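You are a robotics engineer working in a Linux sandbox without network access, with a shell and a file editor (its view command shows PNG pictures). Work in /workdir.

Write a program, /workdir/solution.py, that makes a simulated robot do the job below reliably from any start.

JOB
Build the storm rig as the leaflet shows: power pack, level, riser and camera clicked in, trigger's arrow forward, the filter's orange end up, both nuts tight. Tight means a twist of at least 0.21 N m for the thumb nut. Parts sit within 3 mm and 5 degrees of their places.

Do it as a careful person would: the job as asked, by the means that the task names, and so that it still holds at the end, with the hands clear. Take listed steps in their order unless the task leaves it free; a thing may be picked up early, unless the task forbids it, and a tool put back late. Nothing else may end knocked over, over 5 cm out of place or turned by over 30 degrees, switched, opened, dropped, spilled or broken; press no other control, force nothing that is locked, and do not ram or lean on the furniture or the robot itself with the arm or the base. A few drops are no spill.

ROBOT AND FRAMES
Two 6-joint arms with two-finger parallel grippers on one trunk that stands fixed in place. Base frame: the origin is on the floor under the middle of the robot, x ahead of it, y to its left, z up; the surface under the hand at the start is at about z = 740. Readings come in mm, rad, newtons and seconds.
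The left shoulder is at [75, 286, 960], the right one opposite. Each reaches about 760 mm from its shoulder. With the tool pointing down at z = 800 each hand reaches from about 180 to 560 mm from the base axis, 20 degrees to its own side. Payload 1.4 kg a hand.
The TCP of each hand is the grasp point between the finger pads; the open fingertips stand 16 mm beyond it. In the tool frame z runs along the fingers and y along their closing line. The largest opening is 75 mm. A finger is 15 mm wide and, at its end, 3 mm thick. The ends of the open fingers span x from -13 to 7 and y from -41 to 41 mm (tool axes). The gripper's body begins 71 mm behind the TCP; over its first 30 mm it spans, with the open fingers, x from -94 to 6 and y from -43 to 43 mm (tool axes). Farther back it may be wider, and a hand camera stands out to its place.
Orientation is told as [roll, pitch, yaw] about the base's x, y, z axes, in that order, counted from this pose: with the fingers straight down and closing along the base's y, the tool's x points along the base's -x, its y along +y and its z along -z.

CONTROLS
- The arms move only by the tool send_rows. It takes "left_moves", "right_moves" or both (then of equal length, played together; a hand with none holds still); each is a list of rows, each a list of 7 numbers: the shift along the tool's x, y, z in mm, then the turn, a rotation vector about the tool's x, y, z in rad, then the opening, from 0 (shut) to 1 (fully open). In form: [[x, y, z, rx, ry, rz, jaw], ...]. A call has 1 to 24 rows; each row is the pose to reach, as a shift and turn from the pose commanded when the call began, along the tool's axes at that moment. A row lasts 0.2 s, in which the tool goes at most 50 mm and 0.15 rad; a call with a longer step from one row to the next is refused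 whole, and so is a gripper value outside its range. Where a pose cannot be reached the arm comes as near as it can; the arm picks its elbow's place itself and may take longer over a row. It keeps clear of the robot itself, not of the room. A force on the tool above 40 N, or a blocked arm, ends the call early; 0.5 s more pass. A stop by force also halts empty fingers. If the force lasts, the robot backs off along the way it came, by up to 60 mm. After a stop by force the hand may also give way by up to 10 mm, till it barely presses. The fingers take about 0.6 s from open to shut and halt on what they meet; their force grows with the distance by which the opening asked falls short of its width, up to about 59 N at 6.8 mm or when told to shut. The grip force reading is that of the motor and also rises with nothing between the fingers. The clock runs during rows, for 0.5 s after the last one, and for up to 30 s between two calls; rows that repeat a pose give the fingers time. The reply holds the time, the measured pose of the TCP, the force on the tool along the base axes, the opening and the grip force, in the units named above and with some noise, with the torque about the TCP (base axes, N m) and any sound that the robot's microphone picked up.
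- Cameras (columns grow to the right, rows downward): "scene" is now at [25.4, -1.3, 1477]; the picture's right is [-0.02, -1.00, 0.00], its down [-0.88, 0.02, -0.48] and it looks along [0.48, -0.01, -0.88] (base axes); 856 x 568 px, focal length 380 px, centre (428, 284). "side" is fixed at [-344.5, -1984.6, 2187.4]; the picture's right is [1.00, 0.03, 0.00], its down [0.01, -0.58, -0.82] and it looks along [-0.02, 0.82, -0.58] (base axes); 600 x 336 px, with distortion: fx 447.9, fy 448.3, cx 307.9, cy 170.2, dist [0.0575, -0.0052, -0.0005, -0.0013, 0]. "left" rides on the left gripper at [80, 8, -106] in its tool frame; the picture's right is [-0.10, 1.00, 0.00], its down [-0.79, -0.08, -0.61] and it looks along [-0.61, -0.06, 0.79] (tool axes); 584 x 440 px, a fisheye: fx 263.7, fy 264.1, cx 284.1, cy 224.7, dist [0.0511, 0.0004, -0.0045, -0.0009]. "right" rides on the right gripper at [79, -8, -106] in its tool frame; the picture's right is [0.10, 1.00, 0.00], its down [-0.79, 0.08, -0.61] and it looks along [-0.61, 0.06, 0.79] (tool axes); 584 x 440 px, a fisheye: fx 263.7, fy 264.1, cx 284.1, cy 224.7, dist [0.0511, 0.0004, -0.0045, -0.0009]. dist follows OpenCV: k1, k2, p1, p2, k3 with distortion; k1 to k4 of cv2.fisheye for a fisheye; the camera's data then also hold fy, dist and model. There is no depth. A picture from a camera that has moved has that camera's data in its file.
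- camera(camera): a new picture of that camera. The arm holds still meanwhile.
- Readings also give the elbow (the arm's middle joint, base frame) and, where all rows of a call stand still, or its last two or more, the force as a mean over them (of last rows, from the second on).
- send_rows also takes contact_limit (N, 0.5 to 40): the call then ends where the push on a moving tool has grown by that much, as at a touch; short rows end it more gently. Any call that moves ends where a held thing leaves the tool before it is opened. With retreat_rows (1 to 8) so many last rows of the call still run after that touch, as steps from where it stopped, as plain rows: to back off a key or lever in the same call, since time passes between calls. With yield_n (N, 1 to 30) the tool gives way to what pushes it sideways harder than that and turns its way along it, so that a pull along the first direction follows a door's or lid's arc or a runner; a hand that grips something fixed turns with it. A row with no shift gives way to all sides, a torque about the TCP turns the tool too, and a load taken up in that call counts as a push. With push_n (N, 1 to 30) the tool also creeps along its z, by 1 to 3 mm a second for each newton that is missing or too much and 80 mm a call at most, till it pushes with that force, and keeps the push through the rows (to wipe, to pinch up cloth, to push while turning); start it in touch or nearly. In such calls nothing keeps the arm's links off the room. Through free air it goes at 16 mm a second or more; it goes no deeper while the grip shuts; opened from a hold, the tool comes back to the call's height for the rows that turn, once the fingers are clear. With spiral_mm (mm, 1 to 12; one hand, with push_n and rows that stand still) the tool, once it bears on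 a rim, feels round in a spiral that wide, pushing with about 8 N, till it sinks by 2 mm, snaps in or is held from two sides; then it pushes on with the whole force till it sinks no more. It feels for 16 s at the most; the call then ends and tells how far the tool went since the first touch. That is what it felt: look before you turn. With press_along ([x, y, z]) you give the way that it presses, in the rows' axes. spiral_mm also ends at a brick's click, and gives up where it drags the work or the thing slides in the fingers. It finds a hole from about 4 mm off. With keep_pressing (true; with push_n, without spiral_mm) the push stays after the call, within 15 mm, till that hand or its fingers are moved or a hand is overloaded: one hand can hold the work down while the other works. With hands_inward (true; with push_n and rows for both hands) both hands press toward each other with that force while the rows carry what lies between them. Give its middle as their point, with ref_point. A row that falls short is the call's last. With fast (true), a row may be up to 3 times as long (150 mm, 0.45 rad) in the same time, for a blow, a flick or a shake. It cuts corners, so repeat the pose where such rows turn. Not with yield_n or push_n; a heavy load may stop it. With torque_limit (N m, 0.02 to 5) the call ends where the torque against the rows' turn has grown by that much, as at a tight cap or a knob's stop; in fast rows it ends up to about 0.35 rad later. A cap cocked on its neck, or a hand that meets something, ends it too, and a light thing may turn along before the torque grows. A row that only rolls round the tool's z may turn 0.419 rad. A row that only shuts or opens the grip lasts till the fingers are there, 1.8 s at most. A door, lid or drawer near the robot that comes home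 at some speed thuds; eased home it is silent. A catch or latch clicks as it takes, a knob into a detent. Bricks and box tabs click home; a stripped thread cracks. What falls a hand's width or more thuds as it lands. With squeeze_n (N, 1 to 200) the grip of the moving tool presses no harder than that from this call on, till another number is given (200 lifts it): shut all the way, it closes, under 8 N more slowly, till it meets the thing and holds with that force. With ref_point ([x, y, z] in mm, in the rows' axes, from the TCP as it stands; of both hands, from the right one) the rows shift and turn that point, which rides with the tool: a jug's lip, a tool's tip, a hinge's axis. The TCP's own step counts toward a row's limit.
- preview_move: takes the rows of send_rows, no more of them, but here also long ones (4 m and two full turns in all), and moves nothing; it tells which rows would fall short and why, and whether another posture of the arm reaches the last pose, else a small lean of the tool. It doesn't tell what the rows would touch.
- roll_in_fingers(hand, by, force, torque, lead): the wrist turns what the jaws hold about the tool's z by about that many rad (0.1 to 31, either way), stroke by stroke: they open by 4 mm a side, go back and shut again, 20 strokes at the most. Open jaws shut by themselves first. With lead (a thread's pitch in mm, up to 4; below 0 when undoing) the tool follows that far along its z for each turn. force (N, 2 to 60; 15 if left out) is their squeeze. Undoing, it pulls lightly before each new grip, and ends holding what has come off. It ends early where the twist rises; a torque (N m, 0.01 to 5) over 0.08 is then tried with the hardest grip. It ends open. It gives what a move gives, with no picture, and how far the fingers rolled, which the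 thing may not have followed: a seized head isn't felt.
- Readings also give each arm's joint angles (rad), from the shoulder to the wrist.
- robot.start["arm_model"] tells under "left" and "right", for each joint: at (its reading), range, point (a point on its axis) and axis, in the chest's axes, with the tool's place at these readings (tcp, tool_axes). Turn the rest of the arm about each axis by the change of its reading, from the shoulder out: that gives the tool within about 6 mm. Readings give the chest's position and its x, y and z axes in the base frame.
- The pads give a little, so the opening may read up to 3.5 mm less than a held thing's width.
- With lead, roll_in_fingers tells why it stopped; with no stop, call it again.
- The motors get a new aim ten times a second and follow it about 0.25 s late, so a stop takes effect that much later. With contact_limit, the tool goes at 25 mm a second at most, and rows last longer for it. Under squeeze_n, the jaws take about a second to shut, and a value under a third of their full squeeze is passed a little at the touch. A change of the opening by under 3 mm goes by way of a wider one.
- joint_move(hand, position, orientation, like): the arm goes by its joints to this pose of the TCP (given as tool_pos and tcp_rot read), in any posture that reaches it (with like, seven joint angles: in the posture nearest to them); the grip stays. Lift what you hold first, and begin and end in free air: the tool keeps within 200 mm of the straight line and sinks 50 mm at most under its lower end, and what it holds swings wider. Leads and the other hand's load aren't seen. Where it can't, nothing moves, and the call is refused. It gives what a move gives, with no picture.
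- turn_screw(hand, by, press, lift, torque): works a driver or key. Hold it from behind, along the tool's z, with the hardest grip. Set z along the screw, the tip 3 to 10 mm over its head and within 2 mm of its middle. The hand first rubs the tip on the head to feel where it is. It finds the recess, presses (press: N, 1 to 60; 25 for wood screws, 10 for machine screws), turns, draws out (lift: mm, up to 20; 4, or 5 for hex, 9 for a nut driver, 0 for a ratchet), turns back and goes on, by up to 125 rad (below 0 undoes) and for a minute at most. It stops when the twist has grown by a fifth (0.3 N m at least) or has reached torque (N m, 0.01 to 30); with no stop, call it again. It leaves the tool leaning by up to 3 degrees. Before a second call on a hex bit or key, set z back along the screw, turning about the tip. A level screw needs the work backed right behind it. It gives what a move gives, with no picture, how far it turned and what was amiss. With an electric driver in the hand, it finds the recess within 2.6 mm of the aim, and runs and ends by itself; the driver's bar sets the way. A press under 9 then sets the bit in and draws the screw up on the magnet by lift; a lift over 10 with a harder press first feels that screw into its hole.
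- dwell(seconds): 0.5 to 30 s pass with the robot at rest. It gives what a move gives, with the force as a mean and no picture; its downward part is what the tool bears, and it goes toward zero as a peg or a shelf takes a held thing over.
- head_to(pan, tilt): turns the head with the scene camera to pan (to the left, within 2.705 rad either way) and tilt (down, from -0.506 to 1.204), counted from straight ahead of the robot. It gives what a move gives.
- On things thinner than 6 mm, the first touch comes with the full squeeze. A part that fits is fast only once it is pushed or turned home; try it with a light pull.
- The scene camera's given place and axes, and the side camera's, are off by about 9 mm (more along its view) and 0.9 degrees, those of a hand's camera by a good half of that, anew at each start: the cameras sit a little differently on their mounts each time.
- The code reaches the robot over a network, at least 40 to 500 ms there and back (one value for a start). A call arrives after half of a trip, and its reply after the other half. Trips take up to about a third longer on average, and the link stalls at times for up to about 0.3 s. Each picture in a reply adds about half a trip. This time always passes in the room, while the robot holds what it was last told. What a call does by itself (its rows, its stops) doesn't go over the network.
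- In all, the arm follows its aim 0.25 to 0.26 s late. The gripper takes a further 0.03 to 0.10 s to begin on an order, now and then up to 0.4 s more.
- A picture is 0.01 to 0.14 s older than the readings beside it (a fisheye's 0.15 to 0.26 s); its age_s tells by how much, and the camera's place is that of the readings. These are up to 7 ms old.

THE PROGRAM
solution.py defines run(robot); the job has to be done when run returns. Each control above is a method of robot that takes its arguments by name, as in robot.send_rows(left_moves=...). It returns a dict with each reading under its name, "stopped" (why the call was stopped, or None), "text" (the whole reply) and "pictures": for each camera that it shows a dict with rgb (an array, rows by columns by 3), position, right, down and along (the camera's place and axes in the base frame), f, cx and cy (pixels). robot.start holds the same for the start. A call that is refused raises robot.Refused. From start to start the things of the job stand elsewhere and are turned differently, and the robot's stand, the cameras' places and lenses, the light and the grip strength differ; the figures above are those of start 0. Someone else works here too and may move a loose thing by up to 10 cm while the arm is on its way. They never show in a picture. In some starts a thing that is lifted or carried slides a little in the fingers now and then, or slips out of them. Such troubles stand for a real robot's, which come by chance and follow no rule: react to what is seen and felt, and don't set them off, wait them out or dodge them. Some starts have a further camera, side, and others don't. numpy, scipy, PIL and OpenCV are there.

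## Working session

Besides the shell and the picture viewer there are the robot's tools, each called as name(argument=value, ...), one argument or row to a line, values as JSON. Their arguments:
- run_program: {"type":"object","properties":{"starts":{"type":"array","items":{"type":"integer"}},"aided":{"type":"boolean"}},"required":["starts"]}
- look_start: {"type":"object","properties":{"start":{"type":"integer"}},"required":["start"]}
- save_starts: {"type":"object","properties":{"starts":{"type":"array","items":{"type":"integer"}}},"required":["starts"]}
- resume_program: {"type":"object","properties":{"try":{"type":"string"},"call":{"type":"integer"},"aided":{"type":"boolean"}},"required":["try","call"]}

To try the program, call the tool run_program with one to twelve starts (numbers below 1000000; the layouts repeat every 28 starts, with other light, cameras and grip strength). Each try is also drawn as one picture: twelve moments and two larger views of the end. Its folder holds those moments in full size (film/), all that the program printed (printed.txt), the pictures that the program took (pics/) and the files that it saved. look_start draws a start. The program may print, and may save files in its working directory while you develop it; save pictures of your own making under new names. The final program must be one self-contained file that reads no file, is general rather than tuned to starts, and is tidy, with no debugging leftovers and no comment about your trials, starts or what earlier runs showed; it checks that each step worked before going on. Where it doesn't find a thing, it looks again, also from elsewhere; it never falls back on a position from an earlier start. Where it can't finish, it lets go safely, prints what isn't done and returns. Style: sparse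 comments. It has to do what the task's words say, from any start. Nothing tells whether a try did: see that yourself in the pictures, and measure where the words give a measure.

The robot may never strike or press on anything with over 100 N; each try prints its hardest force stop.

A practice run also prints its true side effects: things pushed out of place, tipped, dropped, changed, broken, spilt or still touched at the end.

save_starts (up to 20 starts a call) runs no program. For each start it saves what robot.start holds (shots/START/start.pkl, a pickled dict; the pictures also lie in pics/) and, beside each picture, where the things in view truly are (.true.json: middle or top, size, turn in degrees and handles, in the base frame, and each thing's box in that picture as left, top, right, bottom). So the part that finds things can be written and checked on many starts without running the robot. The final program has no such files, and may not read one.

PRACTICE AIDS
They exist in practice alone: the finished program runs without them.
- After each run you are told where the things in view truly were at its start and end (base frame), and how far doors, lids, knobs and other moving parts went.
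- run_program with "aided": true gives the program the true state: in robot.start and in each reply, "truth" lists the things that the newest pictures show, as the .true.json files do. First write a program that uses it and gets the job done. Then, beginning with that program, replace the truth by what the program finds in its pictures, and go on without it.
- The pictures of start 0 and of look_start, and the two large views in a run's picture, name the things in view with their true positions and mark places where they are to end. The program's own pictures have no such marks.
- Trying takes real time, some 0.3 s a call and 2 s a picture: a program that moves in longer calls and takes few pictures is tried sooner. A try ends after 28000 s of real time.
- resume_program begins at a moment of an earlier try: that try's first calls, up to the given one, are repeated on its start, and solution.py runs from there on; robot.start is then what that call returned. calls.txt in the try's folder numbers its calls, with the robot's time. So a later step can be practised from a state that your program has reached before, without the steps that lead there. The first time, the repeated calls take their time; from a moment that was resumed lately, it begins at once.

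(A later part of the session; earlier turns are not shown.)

```bash
cd /workdir && cat src/a_geo.py src/b_shape.py src/c_parts.py
```

```text
"""Builds the storm rig with two arms, guided by the head camera and the hand cameras.

Lengths are in mm, angles in rad, poses are 4x4 matrices.
"""
import functools
import itertools

import cv2
import numpy as np
from scipy.optimize import least_squares
from scipy.spatial.transform import Rotation

TABLE = 740.0
EX, EY, EZ = np.eye(3)
PI = np.pi


class Setback(Exception):
    """A step did not go as planned; the scene has to be looked at anew."""


# ---------------------------------------------------------------- geometry

def norm(v):
    return np.linalg.norm(v, axis=-1)


def unit(v):
    return v / (norm(v)[..., None] + 1e-12)


def pose(p=(0, 0, 0), R=np.eye(3)):
    T = np.zeros(np.broadcast_shapes(np.shape(p)[:-1], np.shape(R)[:-2]) + (4, 4))
    T[..., :3, :3], T[..., :3, 3], T[..., 3, 3] = R, p, 1
    return T


def spin(axis, angle):
    i, j = (axis + 1) % 3, (axis + 2) % 3
    T = np.tile(np.eye(4), np.shape(angle) + (1, 1))
    T[..., i, i] = T[..., j, j] = np.cos(angle)
    T[..., j, i], T[..., i, j] = np.sin(angle), -np.sin(angle)
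    return T


def inv(T):
    R = np.swapaxes(T[..., :3, :3], -1, -2)
    return pose(-(R @ T[..., :3, 3:])[..., 0], R)


def apply(T, X):
    X = np.asarray(X, float)
    return X @ np.swapaxes(T[..., :3, :3], -1, -2) + (T[..., :3, 3] if X.ndim == 1 else T[..., None, :3, 3])


def twist(v):
    v = np.asarray(v, float)
    return pose(v[..., :3], Rotation.from_rotvec(v[..., 3:].copy()).as_matrix())


def untwist(T):
    return np.concatenate([T[..., :3, 3], Rotation.from_matrix(T[..., :3, :3]).as_rotvec()], -1)


def adjoint(T):
    R = T[:3, :3]
    return np.block([[R, np.cross(T[:3, 3], R.T).T], [np.zeros((3, 3)), R]])


def raised(T, height):
    return pose(np.multiply.outer(height, EZ)) @ T


def standing(x, y, yaw, z=TABLE):
    return pose(np.stack(np.broadcast_arrays(x, y, z), -1)) @ spin(2, yaw)


def yaw_of(T):
    return np.arctan2(T[..., 1, 0] - T[..., 0, 1], T[..., 0, 0] + T[..., 1, 1])


def lean_of(T):
    return np.arccos(np.clip(T[..., 2, 2], -1, 1))


def wrap(a, period=2 * PI):
    return (a + period / 2) % period - period / 2


def gap(A, B):
    v = untwist(inv(A) @ B)
    return norm(v[..., :3]), norm(v[..., 3:])


def line(A, B, steps):
    return A @ twist(np.outer(np.arange(1, steps + 1) / steps, untwist(inv(A) @ B)))


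def grid(*axes):
    return np.stack(np.meshgrid(*axes, indexing='ij'), -1).reshape(-1, len(axes))


# ---------------------------------------------------------------- shapes

FACES = ((0, 3, 2, 1), (4, 5, 6, 7), (0, 1, 5, 4), (1, 2, 6, 5), (2, 3, 7, 6), (3, 0, 4, 7))


def prism(colour, low, high, fillet=0.0):
    return dict(colour=colour, corners=np.array([*low, *high], float), fillet=fillet)


def box(colour, x, y, z, fillet=0.0, top=None):
    """A span is (from, to), or one number for a width about zero. `top` tapers the box."""
    def ring(x, y, z):
        (x0, x1), (y0, y1) = [sorted(s) if isinstance(s, tuple) else (-s / 2, s / 2) for s in (x, y)]
        return [(x0, y0, z), (x1, y0, z), (x1, y1, z), (x0, y1, z)]
    return prism(colour, ring(x, y, z[0]), ring(*(top or (x, y)), z[1]), fillet)


def rod(colour, diameter, at, span, axis=2, fillet=0.0, bore=0.0):
    centre = np.insert(np.array(at, float), axis, 0)
    return dict(colour=colour, radius=diameter / 2, centre=centre, span=span, axis=axis, fillet=fillet, bore=bore / 2)


def frame(colour, at, inside, outside, z):
    (x, y), (a, b), (c, d) = at, np.divide(inside, 2), np.divide(outside, 2)
    return [box(colour, (x - c, x - a), (y - d, y + d), z), box(colour, (x + a, x + c), (y - d, y + d), z),
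            box(colour, (x - a, x + a), (y - d, y - b), z), box(colour, (x - a, x + a), (y + b, y + d), z)]


def prism_planes(corners):
    quads = corners[np.array(FACES)]
    normals = unit(np.cross(quads[:, 2] - quads[:, 0], quads[:, 3] - quads[:, 1]))
    return normals, (normals * quads.mean(1)).sum(1)


def prism_edges(solid, step):
    corners, r = solid['corners'], solid['fillet']
    normals, _ = prism_planes(corners)
    for f, g in itertools.combinations(range(6), 2):
        shared = sorted(set(FACES[f]) & set(FACES[g]))
        if len(shared) < 2:
            continue
        a, b = corners[shared]
        length = norm(b - a)
        if length > 2 * r + 2.5:
            s = np.arange(r + 1, length - r - 1, step)
            s += (length - r - 1 - s[-1]) / 2
            along, n1, n2 = (b - a) / length, normals[f], normals[g]
            P = a + s[:, None] * along - r * (n1 + n2) / (1 + n1 @ n2)
            yield P, along, n1, n2, r


def rod_edges(solid, step):
    k, r, (lo, hi) = solid['axis'], solid['fillet'], solid['span']
    axis, u, v = np.roll(np.eye(3), -k, 0)
    for radius, out, r in ((solid['radius'], 1, r), (solid['bore'], -1, 0)):
        if radius:
            a = np.linspace(0, 2 * PI, max(12, int(6.3 * radius / step)), endpoint=False)[:, None]
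            radial = np.cos(a) * u + np.sin(a) * v
            for end, s in ((lo, -1), (hi, 1)):
                P = solid['centre'] + (radius - r) * radial + (end - s * r) * axis
                yield P, np.cross(axis, radial), out * radial, s * axis, r
    s = np.arange(lo + 1 + solid['fillet'], hi - 1 - solid['fillet'], step)
    for side in (axis, -axis):
        yield solid['centre'] + s[:, None] * axis, side, np.zeros(3), np.zeros(3), solid['radius']


def block_of(solid):
    """A solid as an obstacle: its frame, half sizes, and the radius of its corners about that frame's z."""
    if 'corners' in solid:
        lo, hi = solid['corners'].min(0), solid['corners'].max(0)
        return pose((lo + hi) / 2), (hi - lo) / 2, 0.0
    axes, r, (lo, hi) = np.roll(np.eye(3), -solid['axis'] - 1, 0).T, solid['radius'], solid['span']
    return pose(solid['centre'] + axes[:, 2] * (lo + hi) / 2, axes), np.array([r, r, (hi - lo) / 2]), r


class Shape:
    """A union of coloured prisms and rods, with sample points along its edges."""

    def __init__(self, solids, step=2.0):
        prisms = [s for s in solids if 'corners' in s]
        self.rods = [s for s in solids if 'radius' in s]
        self.solids = prisms + self.rods
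        planes = [prism_planes(s['corners']) for s in prisms]
        self.normals = np.array([p[0] for p in planes]).reshape(-1, 6, 3)
        self.offsets = np.array([p[1] for p in planes]).reshape(-1, 6)
        self.colours = np.array([s['colour'] for s in self.solids], float)
        rows = []
        for s in self.solids:
            for P, *rest in (prism_edges if 'corners' in s else rod_edges)(s, step):
                rows.append(np.hstack([P, *(np.broadcast_to(c, P.shape) for c in rest[:3]), np.full((len(P), 1), rest[3])]))
        self.edges = np.vstack(rows)
        frames, self.halves, self.radii = (np.array(x) for x in zip(*map(block_of, self.solids)))
        self.to_blocks = inv(frames)
        self.skin = self.cover(frames)
        self.lo, self.hi = self.skin.min(0), self.skin.max(0)
        self.middle = (self.lo + self.hi) / 2
        self.reach = norm(self.hi - self.lo) / 2 + 1

    def cover(self, frames, step=13):
        points = []
        for T, half, r in zip(frames, self.halves, self.radii):
            P = grid(*(np.linspace(-h, h, int(2 * h / step) + 2 + (r > 0)) for h in half))
            P = P[(np.abs(P) > half - 1e-6).any(1)]
            if r:
                P[:, :2] *= r / np.maximum(norm(P[:, :2]), r)[:, None]
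            points.append(apply(T, P))
        points = np.vstack(points)
        points = points[self.distance(points) > -0.6]
        return points[np.unique(np.round(points / 5), axis=0, return_index=True)[1]]

    def distance(self, X):
        """Signed distance from points (n, 3) to the solids' bounding blocks."""
        d = np.abs(apply(self.to_blocks, X)) - self.halves[:, None]
        r = self.radii[:, None]
        a, b = d[..., 0] + r, d[..., 1] + r
        flat = np.hypot(np.maximum(a, 0), np.maximum(b, 0)) + np.minimum(np.maximum(a, b), 0) - r
        up = d[..., 2]
        return (np.hypot(np.maximum(flat, 0), np.maximum(up, 0)) + np.minimum(np.maximum(flat, up), 0)).min(0)

    def cast(self, eye, dirs, shrink=0.0):
        """Distance, solid and surface normal where each ray from `eye` first hits."""
        best, which, normal = np.full(len(dirs), np.inf), np.zeros(len(dirs), int), np.zeros((len(dirs), 3))
        to_middle = self.middle - eye
        near = to_middle @ to_middle - np.maximum(dirs @ to_middle, 0) ** 2 < self.reach ** 2
        near |= norm(to_middle) < self.reach
        if not near.any():
            return best, which, normal
        D = dirs[near]
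        rows = np.arange(len(D))
        hits, normals = [], []
        if len(self.normals):
            rate = (D @ self.normals.reshape(-1, 3).T).reshape(len(D), -1, 6)
            t = (self.offsets - shrink - self.normals @ eye) / np.where(np.abs(rate) < 1e-9, 1e-9, rate)
            enter = np.where(rate <= -1e-9, t, -np.inf)
            first, last = enter.max(2), np.where(rate > -1e-9, t, np.inf).min(2)
            first = np.where((first < last) & (first > 0), first, np.inf)
            s = first.argmin(1)
            hits.append((first[rows, s], s))
            normals.append(self.normals[s, enter[rows, s].argmax(1)])
        for i, s in enumerate(self.rods, len(self.normals)):
            t, n = self.cast_rod(s, eye, D, shrink)
            hits.append((t, np.full(len(D), i)))
            normals.append(n)
        hits = np.array(hits)
        k = hits[:, 0].argmin(0)
        best[near], which[near], normal[near] = hits[k, 0, rows], hits[k, 1, rows], np.array(normals)[k, rows]
        return best, which, normal

    @staticmethod
    def cast_rod(s, eye, D, shrink):
        k = s['axis']
        flat = 1 - np.eye(3)[k]
        o, d = (eye - s['centre']) * flat, D * flat
        a, b = (d * d).sum(1) + 1e-12, d @ o

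        def wall(radius):
            root = np.sqrt(np.maximum(b * b - a * (o @ o - radius ** 2), 0))
            return (-b - root) / a, (-b + root) / a
        rate = np.where(np.abs(D[:, k]) < 1e-9, 1e-9, D[:, k])
        caps = (np.array([s['span'][0] + shrink, s['span'][1] - shrink])[:, None] - eye[k]) / rate
        t0, t1 = wall(s['radius'] - shrink)
        first, last = np.maximum(t0, caps.min(0)), np.minimum(t1, caps.max(0))
        side = np.where(t0 > caps.min(0), 1.0, 0.0)
        if s['bore']:
            h0, h1 = wall(s['bore'] + shrink)
            inside = (first > h0) & (first < h1)
            first, side = np.where(inside, h1, first), np.where(inside, -1.0, side)
        normal = np.where(side[:, None] != 0, side[:, None] * unit(o + first[:, None] * d),
                          -np.sign(rate)[:, None] * np.eye(3)[k])
        return np.where((first < last) & (first > 0), first, np.inf), normal

    def outline(self, eye):
        """The edge points as seen from `eye`: place, tangent, rounding, and whether each can show."""
        E = self.edges
        P, T, n1, n2, r = E[:, :3], E[:, 3:6], E[:, 6:9], E[:, 9:12], E[:, 12]
        view = unit(eye - P)
        f1, f2 = (n1 * view).sum(1), (n2 * view).sum(1)
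        across = unit(np.cross(T, view))
        across *= np.where(((n1 + n2) * across).sum(1) < 0, -1, 1)[:, None]
        contour = f1 * f2 <= 0
        keep = contour | ((f1 > 0) & (r < 1.2))
        P = P + r[:, None] * np.where(contour[:, None], across, unit(n1 + n2))
        return P, T, np.where(n1.any(1), r, 0), keep


# ---------------------------------------------------------------- the kit

# Colours relative to the table's.
BLACK, GREY, STEEL, WHITE = (0.24, 0.24, 0.24), (0.45, 0.46, 0.49), (0.76, 0.76, 0.78), (1.2, 1.2, 1.15)
SILVER, SCREEN, SLATE = (1.0, 1.0, 1.0), (0.55, 0.6, 0.6), (0.58, 0.67, 0.74)
YELLOW, ORANGE, RED = (1.15, 0.9, 0.27), (1.1, 0.52, 0.22), (0.92, 0.27, 0.24)
LIME, GREEN, BLUE = (1.05, 1.2, 0.4), (0.45, 0.8, 0.52), (0.3, 0.47, 0.72)
ALONG_Y, ALONG_X, ALL_ROUND = (0, PI), (PI / 2, -PI / 2), tuple(np.arange(24) * PI / 12)
TILTS = np.radians([-25, -12, 0, 10, 20, 30, 38, 44, 50, 60, 70, 80])


def grip(point, closings, width, cost=0.0, tilts=TILTS):
    """Ways to take a part with the fingertips at `point`. A cost of 3 or more means: for shifting it only."""
    closing, tilt = grid(closings, tilts).T
    T = pose(point) @ spin(2, closing) @ spin(0, PI) @ spin(2, PI) @ spin(1, -tilt) @ pose((0, 0, -8))
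    return [(t, width, cost < 3, cost + a * a * (1 if a > 0 else 3)) for t, a in zip(T, tilt)]


class Kind:
    """`turns`: how many turns about z leave the part the same (0: round). `depth`: how far it enters its seat."""

    def __init__(self, name, solids, turns=1, grips=(), depth=0.0, lift=12.0):
        self.name, self.shape, self.turns, self.depth, self.lift = name, Shape(solids), turns, depth, lift
        self.period = 2 * PI / (turns or 24)
        self.twins = spin(2, np.arange(turns or 24) * self.period)
        self.offered = grips


def plate_solids():
    solids = [box(YELLOW, 250, 170, (4, 9)), rod(BLACK, 26, (88, -64), (9, 16), bore=18.7)]
    for s in (-1, 1):
        solids += frame(BLACK, (97 * s, -20), (17, 17), (23.6, 23.6), (9, 41))
        solids.append(rod(SILVER, 8, (92 * s, 52), (9, 34.5), fillet=1.3))
    return (solids + frame(BLACK, (0, 58), (73, 41), (77.4, 44.8), (9, 21.8))
            + frame(BLACK, (0, -8), (37.4, 47.4), (44.8, 54.8), (9, 22.7)))


def camera_solids():
    return [box(BLACK, 123, (10, 51.5), (8.8, 62.4), 2), box(SILVER, 123, (10, 51.5), (62.4, 78), 1.5),
            rod(BLACK, 58.8, (0, 42), (-50, 8), 1), rod(SILVER, 58.8, (0, 42), (8, 10), 1),
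            box(BLACK, 70, (-52, -50), (8, 78)), box(BLACK, (-61.1, -37.9), (-5.7, 14), (11.7, 62.8), 5),
            rod(BLACK, 20, (39.9, 31.8), (78, 83.5)), rod(BLACK, 18, (-32, 33.7), (78, 83.5)),
            rod(RED, 8.8, (-51, 21.7), (78, 81)), box(SILVER, 38, (11, 50.5), (78, 90), top=(30, (18.8, 51.5))),
            box(SILVER, (6, 12), (22.8, 46.6), (90, 96.8)), box(SILVER, (-12, -6), (22.8, 46.6), (90, 96.8)),
            box(SCREEN, (-42.3, 35.2), (50.5, 51.8), (13.9, 58.3)), box(BLACK, 21.8, (48.5, 52), (70.1, 85.7)),
            box(BLACK, 36.5, (-9.7, 44), (0, 8))]


def holder_solids():
    solids = [box(GREY, 84, (3.6, 11.5), (77, 83)), box(WHITE, 24.2, (5, 10.2), (82, 83.1)),
              box(GREY, 82, (-11.4, 3.2), (0, 3.3))]
    for s in (-1, 1):
        solids.append(box(GREY, (38.4 * s, 42 * s), (-11.4, 11.5), (0, 82)))
        solids += [box(GREY, (x * s, 42 * s), y, (0, 82))
                   for x, y in ((31.1, (8.8, 11.5)), (32.1, (3.6, 6.2)), (32.1, (-5.6, 0.4)), (32.1, (-11.4, -8.6)))]
    return solids


ARROW = [[(-0.05, -15, z), (0.05, -15, z), (6.1, -4.9, z), (-6.1, -4.9, z)] for z in (29, 30.1)]
POST_SOLIDS = [box(STEEL, 16, 16, (0, 186)), rod(SILVER, 8, (0, 0), (186, 204), fillet=1)]

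PLATE = Kind('ground plate', plate_solids(), 1,
             grip((0, -8, 20), ALONG_X, 44.8, 3) + grip((0, -8, 20), ALONG_Y, 54.8, 3))
LEVEL = Kind('bubble level', [rod(SILVER, 25, (0, 0), (7, 18.8), fillet=1), rod(STEEL, 17.5, (0, 0), (0, 7)),
                              rod(LIME, 21, (0, 0), (18, 18.9), bore=7)], 0,
             grip((0, 0, 17.5), ALL_ROUND, 25), depth=7)
PACK = Kind('power pack', [box(BLACK, 70.6, 38.4, (1.5, 40), 2), box(BLACK, 71, 39, (0, 1.5)),
                           box(GREEN, 64, (-15.5, -9.5), (39, 40.1))], 2,
            grip((0, 0, 30), ALONG_Y, 38.4) + grip((0, 0, 32), ALONG_X, 70.6, 3.5)
            + grip((22, 0, 32), ALONG_Y, 38.4, 3) + grip((-22, 0, 32), ALONG_Y, 38.4, 3), depth=13)
WEIGHT = Kind('round weight', [rod(GREY, 50, (0, 0), (0, 16), fillet=1, bore=10.5),
                               rod((0.15, 0.15, 0.15), 10.5, (0, 0), (0, 15))], 0,
              grip((0, 0, 11.5), ALL_ROUND, 50)
              + [g for a in ALL_ROUND for g in grip((-8 * np.cos(a), -8 * np.sin(a), 14), [a], 50, 3, TILTS[6:9])],
              depth=25.5)
RISER = Kind('camera riser', [box(BLUE, 36.3, 46.3, (0, 39.7)), box(BLUE, 48.1, 66, (39.7, 45)),
                              *frame(BLUE, (0, 0), (38.1, 56.3), (48.1, 66), (45, 52)),
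                              box(RED, (23, 28), 28, (40.4, 48.5), 0.8)], 1,
             grip((0, 0, 46), ALONG_Y, 66) + [g for s in (-1, 1) for g in grip((14 * s, 0, 47), ALONG_Y, 66, 3)
                                              + grip((0, 26 * s, 47), [-s * PI / 2], 48.1, 3)], depth=13.7)
CAMERA = Kind('silver camera', camera_solids(), 1,
              grip((32, 30.7, 66), ALONG_Y, 41.5) + grip((40, 30.7, 64), ALONG_Y, 41.5, 0.5)
              + grip((0, -20, 44), ALONG_X, 58.8, 3) + grip((-28, 30.7, 73), ALONG_Y, 41.5, 3.5), depth=7)
TRIGGER = Kind('lightning trigger', [box(ORANGE, 34, (-19.7, 22.5), (6, 30), 2.5), prism(BLACK, *ARROW),
                                     rod(BLACK, 13, (0, 18), (-22.4, -19), 1), box(BLACK, 18, (-7.5, 10.5), (0, 2)),
                                     box(BLACK, 10, (-5, 8), (2, 6))], 1,
               grip((0, 1.4, 20), ALONG_X, 34) + grip((0, 0, 21), ALONG_Y, 45, 3))
HOLDER = Kind('filter holder', holder_solids(), 1,
              grip((0, 7.5, 82), ALONG_Y, 8) + [g for s in (-1, 1) for g in grip((38 * s, 0, 66), ALONG_Y, 23, 3)
                                                + grip((36.6 * s, 0, 62), ALONG_X, 11, 3.5)], depth=77)
DARK_FILTER = Kind('square dark filter', [box(BLACK, 75, 2, (0, 75))], 2,
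                   [g for x in (0, -20, 20) for g in grip((x, 0, 71), ALONG_Y, 2, abs(x) / 20)], depth=79.7, lift=24)
TALL_FILTER = Kind('tall graduated filter', [box(ORANGE, 75, 2, (55, 100)), box(SILVER, 75, 2, (0, 55))], 2,
                   [g for x in (0, -20, 20) for g in grip((x, 0, 94), ALONG_Y, 2, abs(x) / 20)], depth=79.7, lift=24)
POST = Kind('roof post', POST_SOLIDS, 4,
            [g for z in (172, 140, 110) for g in grip((0, 0, z), ALONG_X + ALONG_Y, 16, (172 - z) / 200)],
            depth=32, lift=34)
ROOF = Kind('rain roof', [box(SLATE, 230, 160, (0, 3)), box(BLACK, 69, 13.6, (3, 24), 1.5)]
            + [rod(SILVER, 8.5, (97 * s, 0), (2.5, 3.1)) for s in (-1, 1)], 2,
            grip((0, 0, 15), ALONG_Y, 13.6) + grip((0, 0, 16), ALONG_X, 69, 2), depth=18)
NUT = Kind('thumb nut', [rod(RED, 30, (0, 0), (4.5, 14), fillet=0.7, bore=8.4), rod(RED, 16, (0, 0), (0, 4.5)),
                         rod((0.3, 0.08, 0.06), 8.4, (0, 0), (4.5, 13.7))], 0,
           grip((0, 0, 11), ALL_ROUND, 30, 0, [0]) + grip((0, 0, 11.5), ALL_ROUND, 30, 3), depth=15)
FILTER_STAND = Kind('filter stand', [box(WHITE, 111, 64, (0, 5))]
                    + [box(WHITE, 82.8, (17 * s, 24 * s), (5, 21)) for s in (-1, 1)], 2)
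POST_STAND = Kind('post stand', [box(WHITE, 115, 37, (0, 5))]
                  + [box(WHITE, (22.6 * s, 47.4 * s), 24.8, (5, 30)) for s in (-1, 1)], 2)
LEAFLET = Kind('leaflet', [prism(WHITE, *[[(x, y + d, z) for x, d in ((-210, 0), (210, 0), (210, 3), (-210, 3))]
                                          for y, z in ((0, 0), (148, 257))])])
SHELF = Shape([box(GREY, (-200, 168), 880, (790, 864))], 50)

# The leaflet's order: part, the step that it sits on (None: the plate), and its place there.
STEPS = [(LEVEL, None, (88, -64, 9)), (PACK, None, (0, 58, 9)),
         (WEIGHT, None, (-92, 52, 9)), (WEIGHT, None, (92, 52, 9)),
         (RISER, None, (0, -8, 9)), (CAMERA, 4, (0, -17.2, 45)), (TRIGGER, 5, (0, 32.5, 92)),
         (HOLDER, 5, (0, -58.4, 1)), (DARK_FILTER, 7, (0, 1.9, 3.3)), (TALL_FILTER, 7, (0, -7.1, 3.3)),
         (POST, None, (97, -20, 9)), (POST, None, (-97, -20, 9)), (ROOF, None, (0, -20, 195)),
         (NUT, 12, (97, 0, 3)), (NUT, 12, (-97, 0, 3))]
```

```bash
cd /workdir && cat src/d_view.py src/e_arm.py dev.py
```

```text
# ---------------------------------------------------------------- pictures

class View:
    """One picture, with its colours scaled so that the table is a neutral 1."""

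    def __init__(self, picture, T=None):
        self.f = np.array([picture['f'], picture.get('fy', picture['f'])])
        self.c = np.array([picture['cx'], picture['cy']])
        self.fisheye = np.array(picture['dist']) if picture.get('model') == 'fisheye' else None
        axes = np.array([picture[k] for k in ('right', 'down', 'along')]).T
        self.told = pose(picture['position'], Rotation.from_matrix(axes).as_matrix())
        self.T = self.told if T is None else T
        self.raw = np.asarray(picture['rgb'], np.float32)
        self.size = np.array(self.raw.shape[1::-1])
        self.blocked = np.zeros(self.raw.shape[:2], np.uint8)
        self.white = np.full(3, 150.0)
        self.rgb = self.raw / 150

    def balance(self, spots):
        """Takes the table's colour from pixels that mostly show it."""
        c = self.sample(spots, self.raw) + 1
        if len(c) > 30:
            logs = np.log(c)
            feature = np.c_[logs.mean(1) * 0.3, logs[:, 0] - logs[:, 1], logs[:, 2] - logs[:, 1]]
            crowd = (np.linalg.norm(feature[:, None] - feature, axis=2) < 0.05).sum(1) * c.min(1) ** 2
            like = np.linalg.norm(feature - feature[crowd.argmax()], axis=1) < 0.06
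            self.white = np.median(c[like], 0)
        self.rgb = (self.raw / self.white).astype(np.float32)

    def project(self, X):
        if self.fisheye is None:
            return self.c + self.f * X[..., :2] / np.maximum(X[..., 2:], 1)
        r = np.hypot(X[..., 0], X[..., 1]) + 1e-9
        t = np.minimum(np.arctan2(r, X[..., 2]), 1.5)
        return self.c + self.f * X[..., :2] * (t * np.polyval([*self.fisheye[::-1], 1], t * t) / r)[..., None]

    def rays(self, uv):
        m = (np.asarray(uv, float) - self.c) / self.f
        if self.fisheye is None:
            return unit(np.concatenate([m, np.ones_like(m[..., :1])], -1))
        r = t = np.linalg.norm(m, axis=-1, keepdims=True) + 1e-9
        for _ in range(5):
            t = r / np.polyval([*self.fisheye[::-1], 1], t * t)
        return np.concatenate([m / r * np.sin(t), np.cos(t)], -1)

    def pixel(self, X):
        return self.project(apply(inv(self.T), X))

    def ground(self, uv, z=TABLE):
        d = self.rays(uv) @ self.T[:3, :3].T
        return self.T[:3, 3] + d * ((z - self.T[2, 3]) / np.minimum(d[..., 2:], -1e-3))

    def sample(self, uv, image=None):
        image = self.rgb if image is None else image
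        flat = np.asarray(uv, np.float32).reshape(-1, 2)
        if not len(flat):
            return np.zeros(np.shape(uv)[:-1] + image.shape[2:])
        grid = np.resize(flat, (-(-len(flat) // 512), 512, 2))
        out = cv2.remap(image, grid, None, cv2.INTER_LINEAR, borderMode=cv2.BORDER_REPLICATE)
        return out.reshape(-1, *image.shape[2:])[:len(flat)].reshape(np.shape(uv)[:-1] + image.shape[2:])

    def shows(self, uv, margin=3):
        inside = ((uv > margin) & (uv < self.size - 1 - margin)).all(-1)
        if self.fisheye is not None:
            inside &= np.linalg.norm(uv - self.c, axis=-1) < 296 - margin
        return inside & (self.sample(uv, self.blocked) == 0)


def first_hits(scene, dirs, shrink=0.0):
    """Casts rays from the camera into a list of (shape, pose in the camera's frame)."""
    best, owner = np.full(len(dirs), np.inf), np.full(len(dirs), -1)
    colour, normal = np.ones((len(dirs), 3)), np.zeros((len(dirs), 3))
    for i, (shape, M) in enumerate(scene):
        t, which, n = shape.cast(inv(M)[:3, 3], dirs @ M[:3, :3], shrink)
        m = t < best
        best[m], owner[m], colour[m], normal[m] = t[m], i, shape.colours[which[m]], n[m] @ M[:3, :3].T
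    return best, owner, colour, normal


def visible_edges(view, shape, M, others=(), most=500):
    """The edge points of `shape` that the picture should show, with the colours to either side."""
    P, T, fillet, keep = shape.outline(inv(M)[:3, 3])
    X = apply(M, P)
    uv = view.project(X)
    along = view.project(X + T @ M[:3, :3].T) - uv
    index = np.flatnonzero(keep & view.shows(uv) & (X[:, 2] > 5) & (np.linalg.norm(along, axis=1) > 0.12))
    scene = [(shape, M), *others]
    index = index[first_hits(scene, unit(X[index]), 0.3)[0] > np.linalg.norm(X[index], axis=1) - 0.5
                  - 1.5 * fillet[index]]
    index = index[np.unique(np.linspace(0, len(index) - 1, min(most, len(index))).astype(int))]
    uv, normal = uv[index], unit(along[index]) @ [[0, 1], [-1, 0]]
    aside = normal * (1.2 + 0.45 * fillet[index] * view.f[0] / np.linalg.norm(X[index], axis=1))[:, None]
    (t0, o0, c0, n0), (t1, o1, c1, n1) = (first_hits(scene, view.rays(uv + s * aside)) for s in (-1, 1))
    change = c1 - c0
    strong = np.linalg.norm(change, axis=1) > 0.2
    crease = ((n0 * n1).sum(1) < 0.8) & (o0 == o1) | (o0 != o1)
    with np.errstate(invalid='ignore'):
        crease |= np.abs(t0 - t1) > 8
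    real = (strong | crease) & ((o0 == 0) | (o1 == 0))
    edges = dict(index=index, P=P[index], uv=uv, normal=normal, change=change, strong=strong,
                 rim=(o0 == 0) != (o1 == 0), inner=np.where((o0 == 0)[:, None], c0, c1),
                 inward=np.where(o0 == 0, -1.0, 1.0))
    return {k: v[real] for k, v in edges.items()}


def edge_response(edges, step):
    """How well the colour steps (..., edge, 3) match the edges' expected ones, from 0 to 1."""
    size = np.linalg.norm(edges['change'], axis=1)
    signed = (step * unit(edges['change'])).sum(-1) / (0.1 + 0.3 * size)
    plain = np.linalg.norm(step, axis=-1) / 0.25
    return np.where(edges['strong'], np.maximum(signed, 0), plain)


def edge_offsets(view, edges, reach):
    """Distance along each normal to the best matching step in the picture, and its quality."""
    s = np.arange(-reach - 1.5, reach + 1.6, 0.5)
    line = edges['uv'] + s[:, None, None] * edges['normal']
    side = edges['normal'] @ [[0, 1], [-1, 0]]
    profile = sum(view.sample(line + k * side) for k in (-1, 0, 1)) / 3
    response = edge_response(edges, profile[4:] - profile[:-4])
    a, b, c = response[:-2], response[1:-1], response[2:]
    s = s[3:-3]
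    merit = np.where((b >= a) & (b > c), np.minimum(b, 1.2) + 0.1 * b, 0) * np.exp(-(s[:, None] / reach) ** 2)
    k, n = merit.argmax(0), np.arange(len(side))
    a, b, c = a[k, n], b[k, n], c[k, n]
    offset = s[k] + 0.25 * (a - c) / np.minimum(a - 2 * b + c, -1e-6)
    return offset, np.where(merit[k, n] > 0, np.clip((b - 0.2) / 0.6, 0, 1), 0)


def edge_jacobian(view, edges, M):
    X = apply(M, edges['P'])
    uv = view.project(X)
    grad = np.stack([((view.project(X + 0.1 * e) - uv) * edges['normal']).sum(1) for e in np.eye(3)], 1) * 10
    grad = grad @ M[:3, :3]
    return np.hstack([grad, np.cross(edges['P'], grad)]), ((uv - edges['uv']) * edges['normal']).sum(1)


def refine(view, shape, M, spread, others=(), reaches=(6, 4, 2.5, 2), prior=None):
    """Fits the shape's pose in the camera's frame to the picture's edges.

    `spread` is the covariance of `prior` (default M) in the shape's own axes.
    Returns the pose, the share of the edges that were found, and what the edges tell (6x6).
    """
    prior = M if prior is None else prior
    stiff = np.linalg.inv(spread)
    share, info = 0.0, np.zeros((6, 6))
    for reach in reaches:
        edges = visible_edges(view, shape, M, others)
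        if len(edges['uv']) < 10:
            return M, 0.0, np.zeros((6, 6))
        offset, quality = edge_offsets(view, edges, reach)
        trust = np.where(edges['strong'], 1.0, 0.25)
        scale = min(1.0, 60 / trust.sum()) / 0.4 ** 2
        for width in np.linspace(reach, max(0.3 * reach, 0.6), 4):
            J, moved = edge_jacobian(view, edges, M)
            miss = offset - moved
            w = quality * trust * scale / (1 + (miss / width) ** 2) ** 2
            info = J.T @ (J * w[:, None])
            M = M @ twist(np.linalg.solve(info + stiff, J.T @ (w * miss) + stiff @ untwist(inv(M) @ prior)))
        share = (trust * (quality > 0.3) * (np.abs(miss) < 1.2)).sum() / trust.sum()
    return M, share, info


# ---------------------------------------------------------------- arm model

LIMITS = np.array([[-2.583, 3.019], [-1.536, 2.059], [0.45, 3.054], [-1.536, 1.536], [0.15, 2.99], [-2.059, 2.059]])
UPPER_ARM, FOREARM, ELBOW_BEND, WRIST = 264.0, np.hypot(60, 245), np.arctan2(60, 245), 74.0
FLANGE = pose((44, 0, 166.4))
TOOL_DOWN = pose(R=np.diag([-1.0, 1, -1]))
MOUNTS = dict(left=twist([79.47, 7.87, -107.08, -0.4965, -0.5471, 1.6018]),
              right=twist([79.44, -7.85, -106.13, -0.5337, -0.4836, 1.4152]))
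FULL_OPENING = 75.0
# Sections of a finger: z, back x, front x, thickness.
FINGER = np.array([(16, -5.3, 4.5, 2.9), (2, -17.8, 4.7, 5.2), (-14, -28.2, 5.6, 7.8), (-34, -41.1, 5.0, 16.9),
                   (-52, -57.1, 5.4, 23.9), (-62, -95, 7, 25), (-76, -95, 7, 25)])


def link_frames(side, q):
    """Frames of the upper arm, forearm, wrist and tool for joint angles (..., 6)."""
    q = np.moveaxis(q, -1, 0)
    upper = pose((60, -300 * side, 960)) @ spin(2, side * q[0]) @ pose((20, 0, 0)) @ spin(1, q[1])
    fore = upper @ pose((0, 0, UPPER_ARM)) @ spin(1, q[2])
    wrist = fore @ pose((-60, 0, 245)) @ spin(1, q[3]) @ pose((0, 0, WRIST))
    tool = wrist @ spin(0, side * q[4]) @ spin(1, q[5]) @ spin(0, -side * PI / 2) @ FLANGE
    return upper, fore, wrist, tool


def joint_angles(side, T):
    hand = T @ inv(FLANGE) @ spin(0, side * PI / 2)
    x, y, z = np.moveaxis(hand[..., :3, 3] - (60, -300 * side, 960), -1, 0)
    heading = np.arctan2(y, x)
    M = spin(2, -heading) @ hand
    pitch = np.arctan2(side * M[..., 0, 1], side * M[..., 2, 1]) % (2 * PI)
    r, z = np.hypot(x, y) - 20 - WRIST * np.sin(pitch), z - WRIST * np.cos(pitch)
    elbow = np.arccos(np.clip((r * r + z * z - UPPER_ARM ** 2 - FOREARM ** 2) / (2 * UPPER_ARM * FOREARM), -1, 1))
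    shoulder = np.arctan2(r, z) - np.arctan2(FOREARM * np.sin(elbow), UPPER_ARM + FOREARM * np.cos(elbow))
    return np.stack([side * heading, shoulder, elbow + ELBOW_BEND, pitch - shoulder - elbow - ELBOW_BEND,
                     np.arccos(np.clip(M[..., 1, 1], -1, 1)), np.arctan2(side * M[..., 1, 0], -side * M[..., 1, 2])], -1)


def joint_room(q):
    return np.minimum(q - LIMITS[:, 0], LIMITS[:, 1] - q).min(-1)


def levers(q):
    """How far the hand's weight acts from each joint, in units of 300 mm."""
    pitch = q[..., 1:4].sum(-1)
    wrist = (WRIST + 76 * np.sin(q[..., 4])) * np.sin(pitch)
    elbow = wrist + FOREARM * np.sin(q[..., 1] + q[..., 2] - ELBOW_BEND)
    roll = -76 * np.cos(q[..., 4]) * np.cos(pitch)
    return np.stack([0 * roll, elbow + UPPER_ARM * np.sin(q[..., 1]), elbow, wrist, roll, 0 * roll], -1) / 300


class Kinematics:
    """The true pose of a tool for its joint readings: joint offsets, sag, and errors of the base and the tip."""
    MEAN = np.r_[np.zeros(6), 0, 0, 0.02, 0.03, 0.01, 0, np.zeros(6), 2.4, 0, -2.9, 0, 0, 0]
    SPREAD = np.r_[0.01, 0.01, 0.015, 0.035, 0.03, 0.04, 1e-4, 0.01, 0.01, 0.015, 0.02, 1e-4,
                   9, 4, 4, 0.008, 0.008, 0.003, 2, 1.5, 2, 0.005, 0.005, 0.005]

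    def __init__(self, side, values=MEAN):
        self.side, self.values = side, values
        root = pose((60, -300 * side, 960))
        self.base, self.tip = root @ twist(values[12:18]) @ inv(root), twist(values[18:24])

    def bend(self, q):
        return self.values[:6] + self.values[6:12] * levers(q)

    def frames(self, q):
        *links, tool = (self.base @ T for T in link_frames(self.side, q + self.bend(q)))
        return *links, tool @ self.tip

    def tool(self, q):
        return self.frames(q)[3]

    def joints(self, T):
        true = joint_angles(self.side, inv(self.base) @ T @ inv(self.tip))
        return true - self.bend(true - self.bend(true - self.bend(true)))


def finger_balls():
    balls = []
    for z in (14.5, 9, 2, -6, -15, -26, -39, -53, -68):
        back, front, thick = (np.interp(-z, -FINGER[:, 0], FINGER[:, k]) for k in (1, 2, 3))
        r, back = thick / 2, back - 3
        balls += [(x, r, z, r) for x in np.linspace(back + r, front + 1 - r, int((front - back) / (7 + r)) + 2)]
    return np.array(balls)


FINGER_BALLS = finger_balls()
# Balls (x, y, z, radius) that fill each link, in the link's frame.
HAND_BALLS = np.array([(x, y, -82, 16) for x in (-80, -55, -30, -7) for y in (-31, 0, 31)]
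                      + [(-44, 0, z, 33) for z in (-105, -135, -166)]
                      + [(-82, 0, -108, 18), (5, 0, -120, 16), (30, 0, -120, 16), (55, 0, -120, 18), (88, 0, -118, 28)])
WRIST_BALLS = np.array([(-72, 0, 0, 42), (-35, 0, -25, 35), (0, 0, -74, 45)])
FOREARM_BALLS = np.array([(-60, 0, z, 42) for z in (40, 90, 140, 190)] + [(0, 0, 0, 50)])


def hand_balls(opening):
    finger = FINGER_BALLS + (0, opening / 2, 0, 0)
    return np.vstack([finger, finger * (1, -1, 1, 1), HAND_BALLS])


def segment_distance(X, a, b):
    """From points (n, m, 3) to the segments from a to b, each (3) or (n, 3)."""
    a, d = np.asarray(a, float)[..., None, :], (np.asarray(b, float) - a)[..., None, :]
    s = np.clip(((X - a) * d).sum(-1) / (d * d).sum(-1), 0, 1)
    return norm(X - a - s[..., None] * d)


import sys,glob,pickle,json
from PIL import Image
def src(*names):
    return ''.join(open(f).read() for f in sorted(glob.glob('/workdir/src/*.py')) if not names or f.split('/')[-1][0] in names)
exec(compile(src(),'src','exec'))
np.set_printoptions(precision=2,suppress=True,linewidth=200)
def logs(pat):
    out=[]
    for f in sorted(glob.glob(f'/workdir/runs/{pat}/log.pkl')):
        for tag,c,r in pickle.load(open(f,'rb')): out.append((f.split('/')[-2],tag,c,r))
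    return out
def sheet(ims,cols,name='/workdir/tmp/m.png'):
    ims=list(ims)
    while len(ims)%cols: ims.append(np.zeros_like(ims[0]))
    Image.fromarray(np.vstack([np.hstack(ims[i:i+cols]) for i in range(0,len(ims),cols)])).save(name)
def zoom(view,c,span,n=500,draw=(),gamma=.7,label=None):
    """virtual camera on point c (camera frame); draw = list of uv arrays"""
    a=unit(c); D=np.linalg.norm(c); u=unit(-EX+a[0]*a) if view.fisheye is not None else unit(EX-a[0]*a); v=np.cross(a,u); s=(np.arange(n)-n/2)*span/n
    uv=view.project(c+s[None,:,None]*u+s[:,None,None]*v).astype(np.float32)
    im=cv2.remap(view.raw,uv,None,cv2.INTER_CUBIC); im=(255*np.clip(im/255,0,1)**gamma).astype(np.uint8)
    for k,pts in enumerate(draw):
        if not len(pts): continue
        d=view.rays(pts); d=d*(D/(d@a))[:,None]; xy=np.c_[d@u,d@v]*n/span+n/2
        for x,y in xy:
            if 0<=x<n and 0<=y<n: cv2.circle(im,(int(x*16),int(y*16)),14,[(255,0,255),(0,255,255),(0,255,0),(255,0,0)][k%4],-1,cv2.LINE_AA,4)
    if label is not None: cv2.putText(im,str(label),(3,16),0,.55,(255,0,0),2)
    return im
def true_pose(t):
    return standing(*t['centre'][:2],np.radians(t['yaw']),t['centre'][2]-t['size'][2]/2 if t['foot_top_z'][0]!=740 else 740)
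def devview(p):
    v=View(p); g=np.stack(np.meshgrid(np.arange(60,v.size[0]-60,20),np.arange(10,200 if v.fisheye is not None else 400,12)),-1).reshape(-1,2); v.balance(g); return v
_mask={}
def open_mask(h):
    if h not in _mask:
        a=np.array([pickle.load(open(f'/workdir/shots/{s}/start.pkl','rb'))['pictures'][h]['rgb'].max(2)<85 for s in range(28)]).mean(0)
        m=(a>.55).astype(np.uint8); m[:190]=0
        _mask[h]=cv2.dilate(m,np.ones((21,21),np.uint8))
    return _mask[h]
def search2(view,shape,M,span=30,yaws=(0,)):
    best=(-1,M)
    for y in yaws:
        M1=M@pose(R=rz(y)); e=visible_edges(view,shape,M1,most=150)
        if len(e['uv'])<10: continue
        g=np.stack(np.meshgrid(*[np.arange(-span,span+1,1.5)]*2),-1).reshape(-1,1,2)
        st=view.sample(e['uv']+g+1.8*e['normal'])-view.sample(e['uv']+g-1.8*e['normal'])
        w=np.where(e['strong'],1,.25)
        sc=(np.minimum(edge_response(e,st),1)*w).sum(1)/w.sum(); k=sc.argmax()
        if sc[k]>best[0]:
            c=apply(M1,shape.middle); a=unit(c); b=view.rays(view.project(c)+g[k,0])
            best=(sc[k],pose(R=turn(np.cross(a,b)))@M1)
    return best[1]
def bundle(fn,par,obs,fixed=(),iters=6,sig=3.,spread=np.diag([8,8,8,.06,.06,.06])**2,reach0=4):
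    """obs: list of [view,M]; refines par in place"""
    keys=[k for k in par if k not in fixed]; p0=dict(par); pri=[o[1] for o in obs]
    for k in keys: par[k]+=.0137
    for it in range(iters):
        sh=Shape(fn(**par)); alt=[Shape(fn(**{**par,k:par[k]+1e-4})) for k in keys]
        H=np.eye(len(keys))/sig**2; g=np.array([p0[k]-par[k] for k in keys])/sig**2; shares=[]
        reach=reach0 if it<iters/2 else 2
        for o,pr in zip(obs,pri):
            v=o[0]; o[1],s,_=refine(v,sh,o[1],spread,reaches=(reach,2.5),prior=pr); M=o[1]; shares.append(s)
            e=visible_edges(v,sh,M,most=900)
            if len(e['uv'])<10 or s<.3: continue
            off,q=edge_offsets(v,e,reach); J,_=edge_jacobian(v,e,M); eye=inv(M)[:3,3]
            K=np.stack([((v.project(apply(M,a.outline(eye)[0][e['index']]))-e['uv'])*e['normal']).sum(1)/1e-4 if len(a.edges)==len(sh.edges) else 0*off for a in alt],1)
            K[np.abs(K)>50]=0
            w=q*np.where(e['strong'],1,.4)/(1+(off/(reach*.5))**2)**2/1.0
            A=J.T@(J*w[:,None])+np.linalg.inv(spread); B=J.T@(K*w[:,None]); Ai=np.linalg.inv(A)
            H+=K.T@(K*w[:,None])-B.T@Ai@B; g+=K.T@(w*off)-B.T@Ai@(J.T@(w*off))
        d=np.linalg.solve(H,g)
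        for k,x in zip(keys,d): par[k]+=float(np.clip(x*1.3,-1.5,1.5))
    sd=np.sqrt(np.diag(np.linalg.inv(H)))
    print(', '.join(f'{k}={par[k]:.1f}'+(f'?{s:.1f}' if s>.3 else '') for k,s in zip(keys,sd))); print('shares',np.array(shares))
    return Shape(fn(**par))
def observations(pat,name,sh,tag=None,span=30,yaws=(0,),pick=min):
    obs=[]
    for run,tg,c,r in logs(pat):
        if tg!=(tag or name): continue
        v=devview(r['pictures'][c]); v.blocked=open_mask(c)
        ts=[t for t in r['truth'] if t['name']==name]
        if not ts: continue
        ts=[t for t in ts if v.shows(v.pixel(np.array(t['centre'])),15)]
        if not ts: continue
        t=min(ts,key=lambda t:np.linalg.norm(np.array(t['centre'])-v.T[:3,3]))
        M=search2(v,sh,inv(v.T)@true_pose(t),span,yaws)
        M,s,_=refine(v,sh,M,np.diag([8,8,8,.06,.06,.06])**2,reaches=(8,6,4,3))
        obs.append([v,M,(run,c,r,t)])
    return obs
def show(obs,sh,span,n,cols,idx=None,name='/workdir/tmp/m.png',at=None):
    ims=[]
    for i in idx or range(len(obs)):
        v,M=obs[i][:2]; e=visible_edges(v,sh,M,most=1500)
        ims.append(zoom(v,apply(M,sh.middle if at is None else at),span,n,[e['uv'][e['strong']],e['uv'][~e['strong']]],label=i))
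    sheet(ims,cols,name)
def rz(a): return spin(2,a)[:3,:3]
def turn(v): return Rotation.from_rotvec(v).as_matrix()
def truth_of(s):
    T={}
    for f in sorted(glob.glob(f'/workdir/shots/{s%28}/pics/*.true.json')):
        for t in json.load(open(f))['things']: T[(t['name'],tuple(t['centre']))]=t
    return list(T.values())
```

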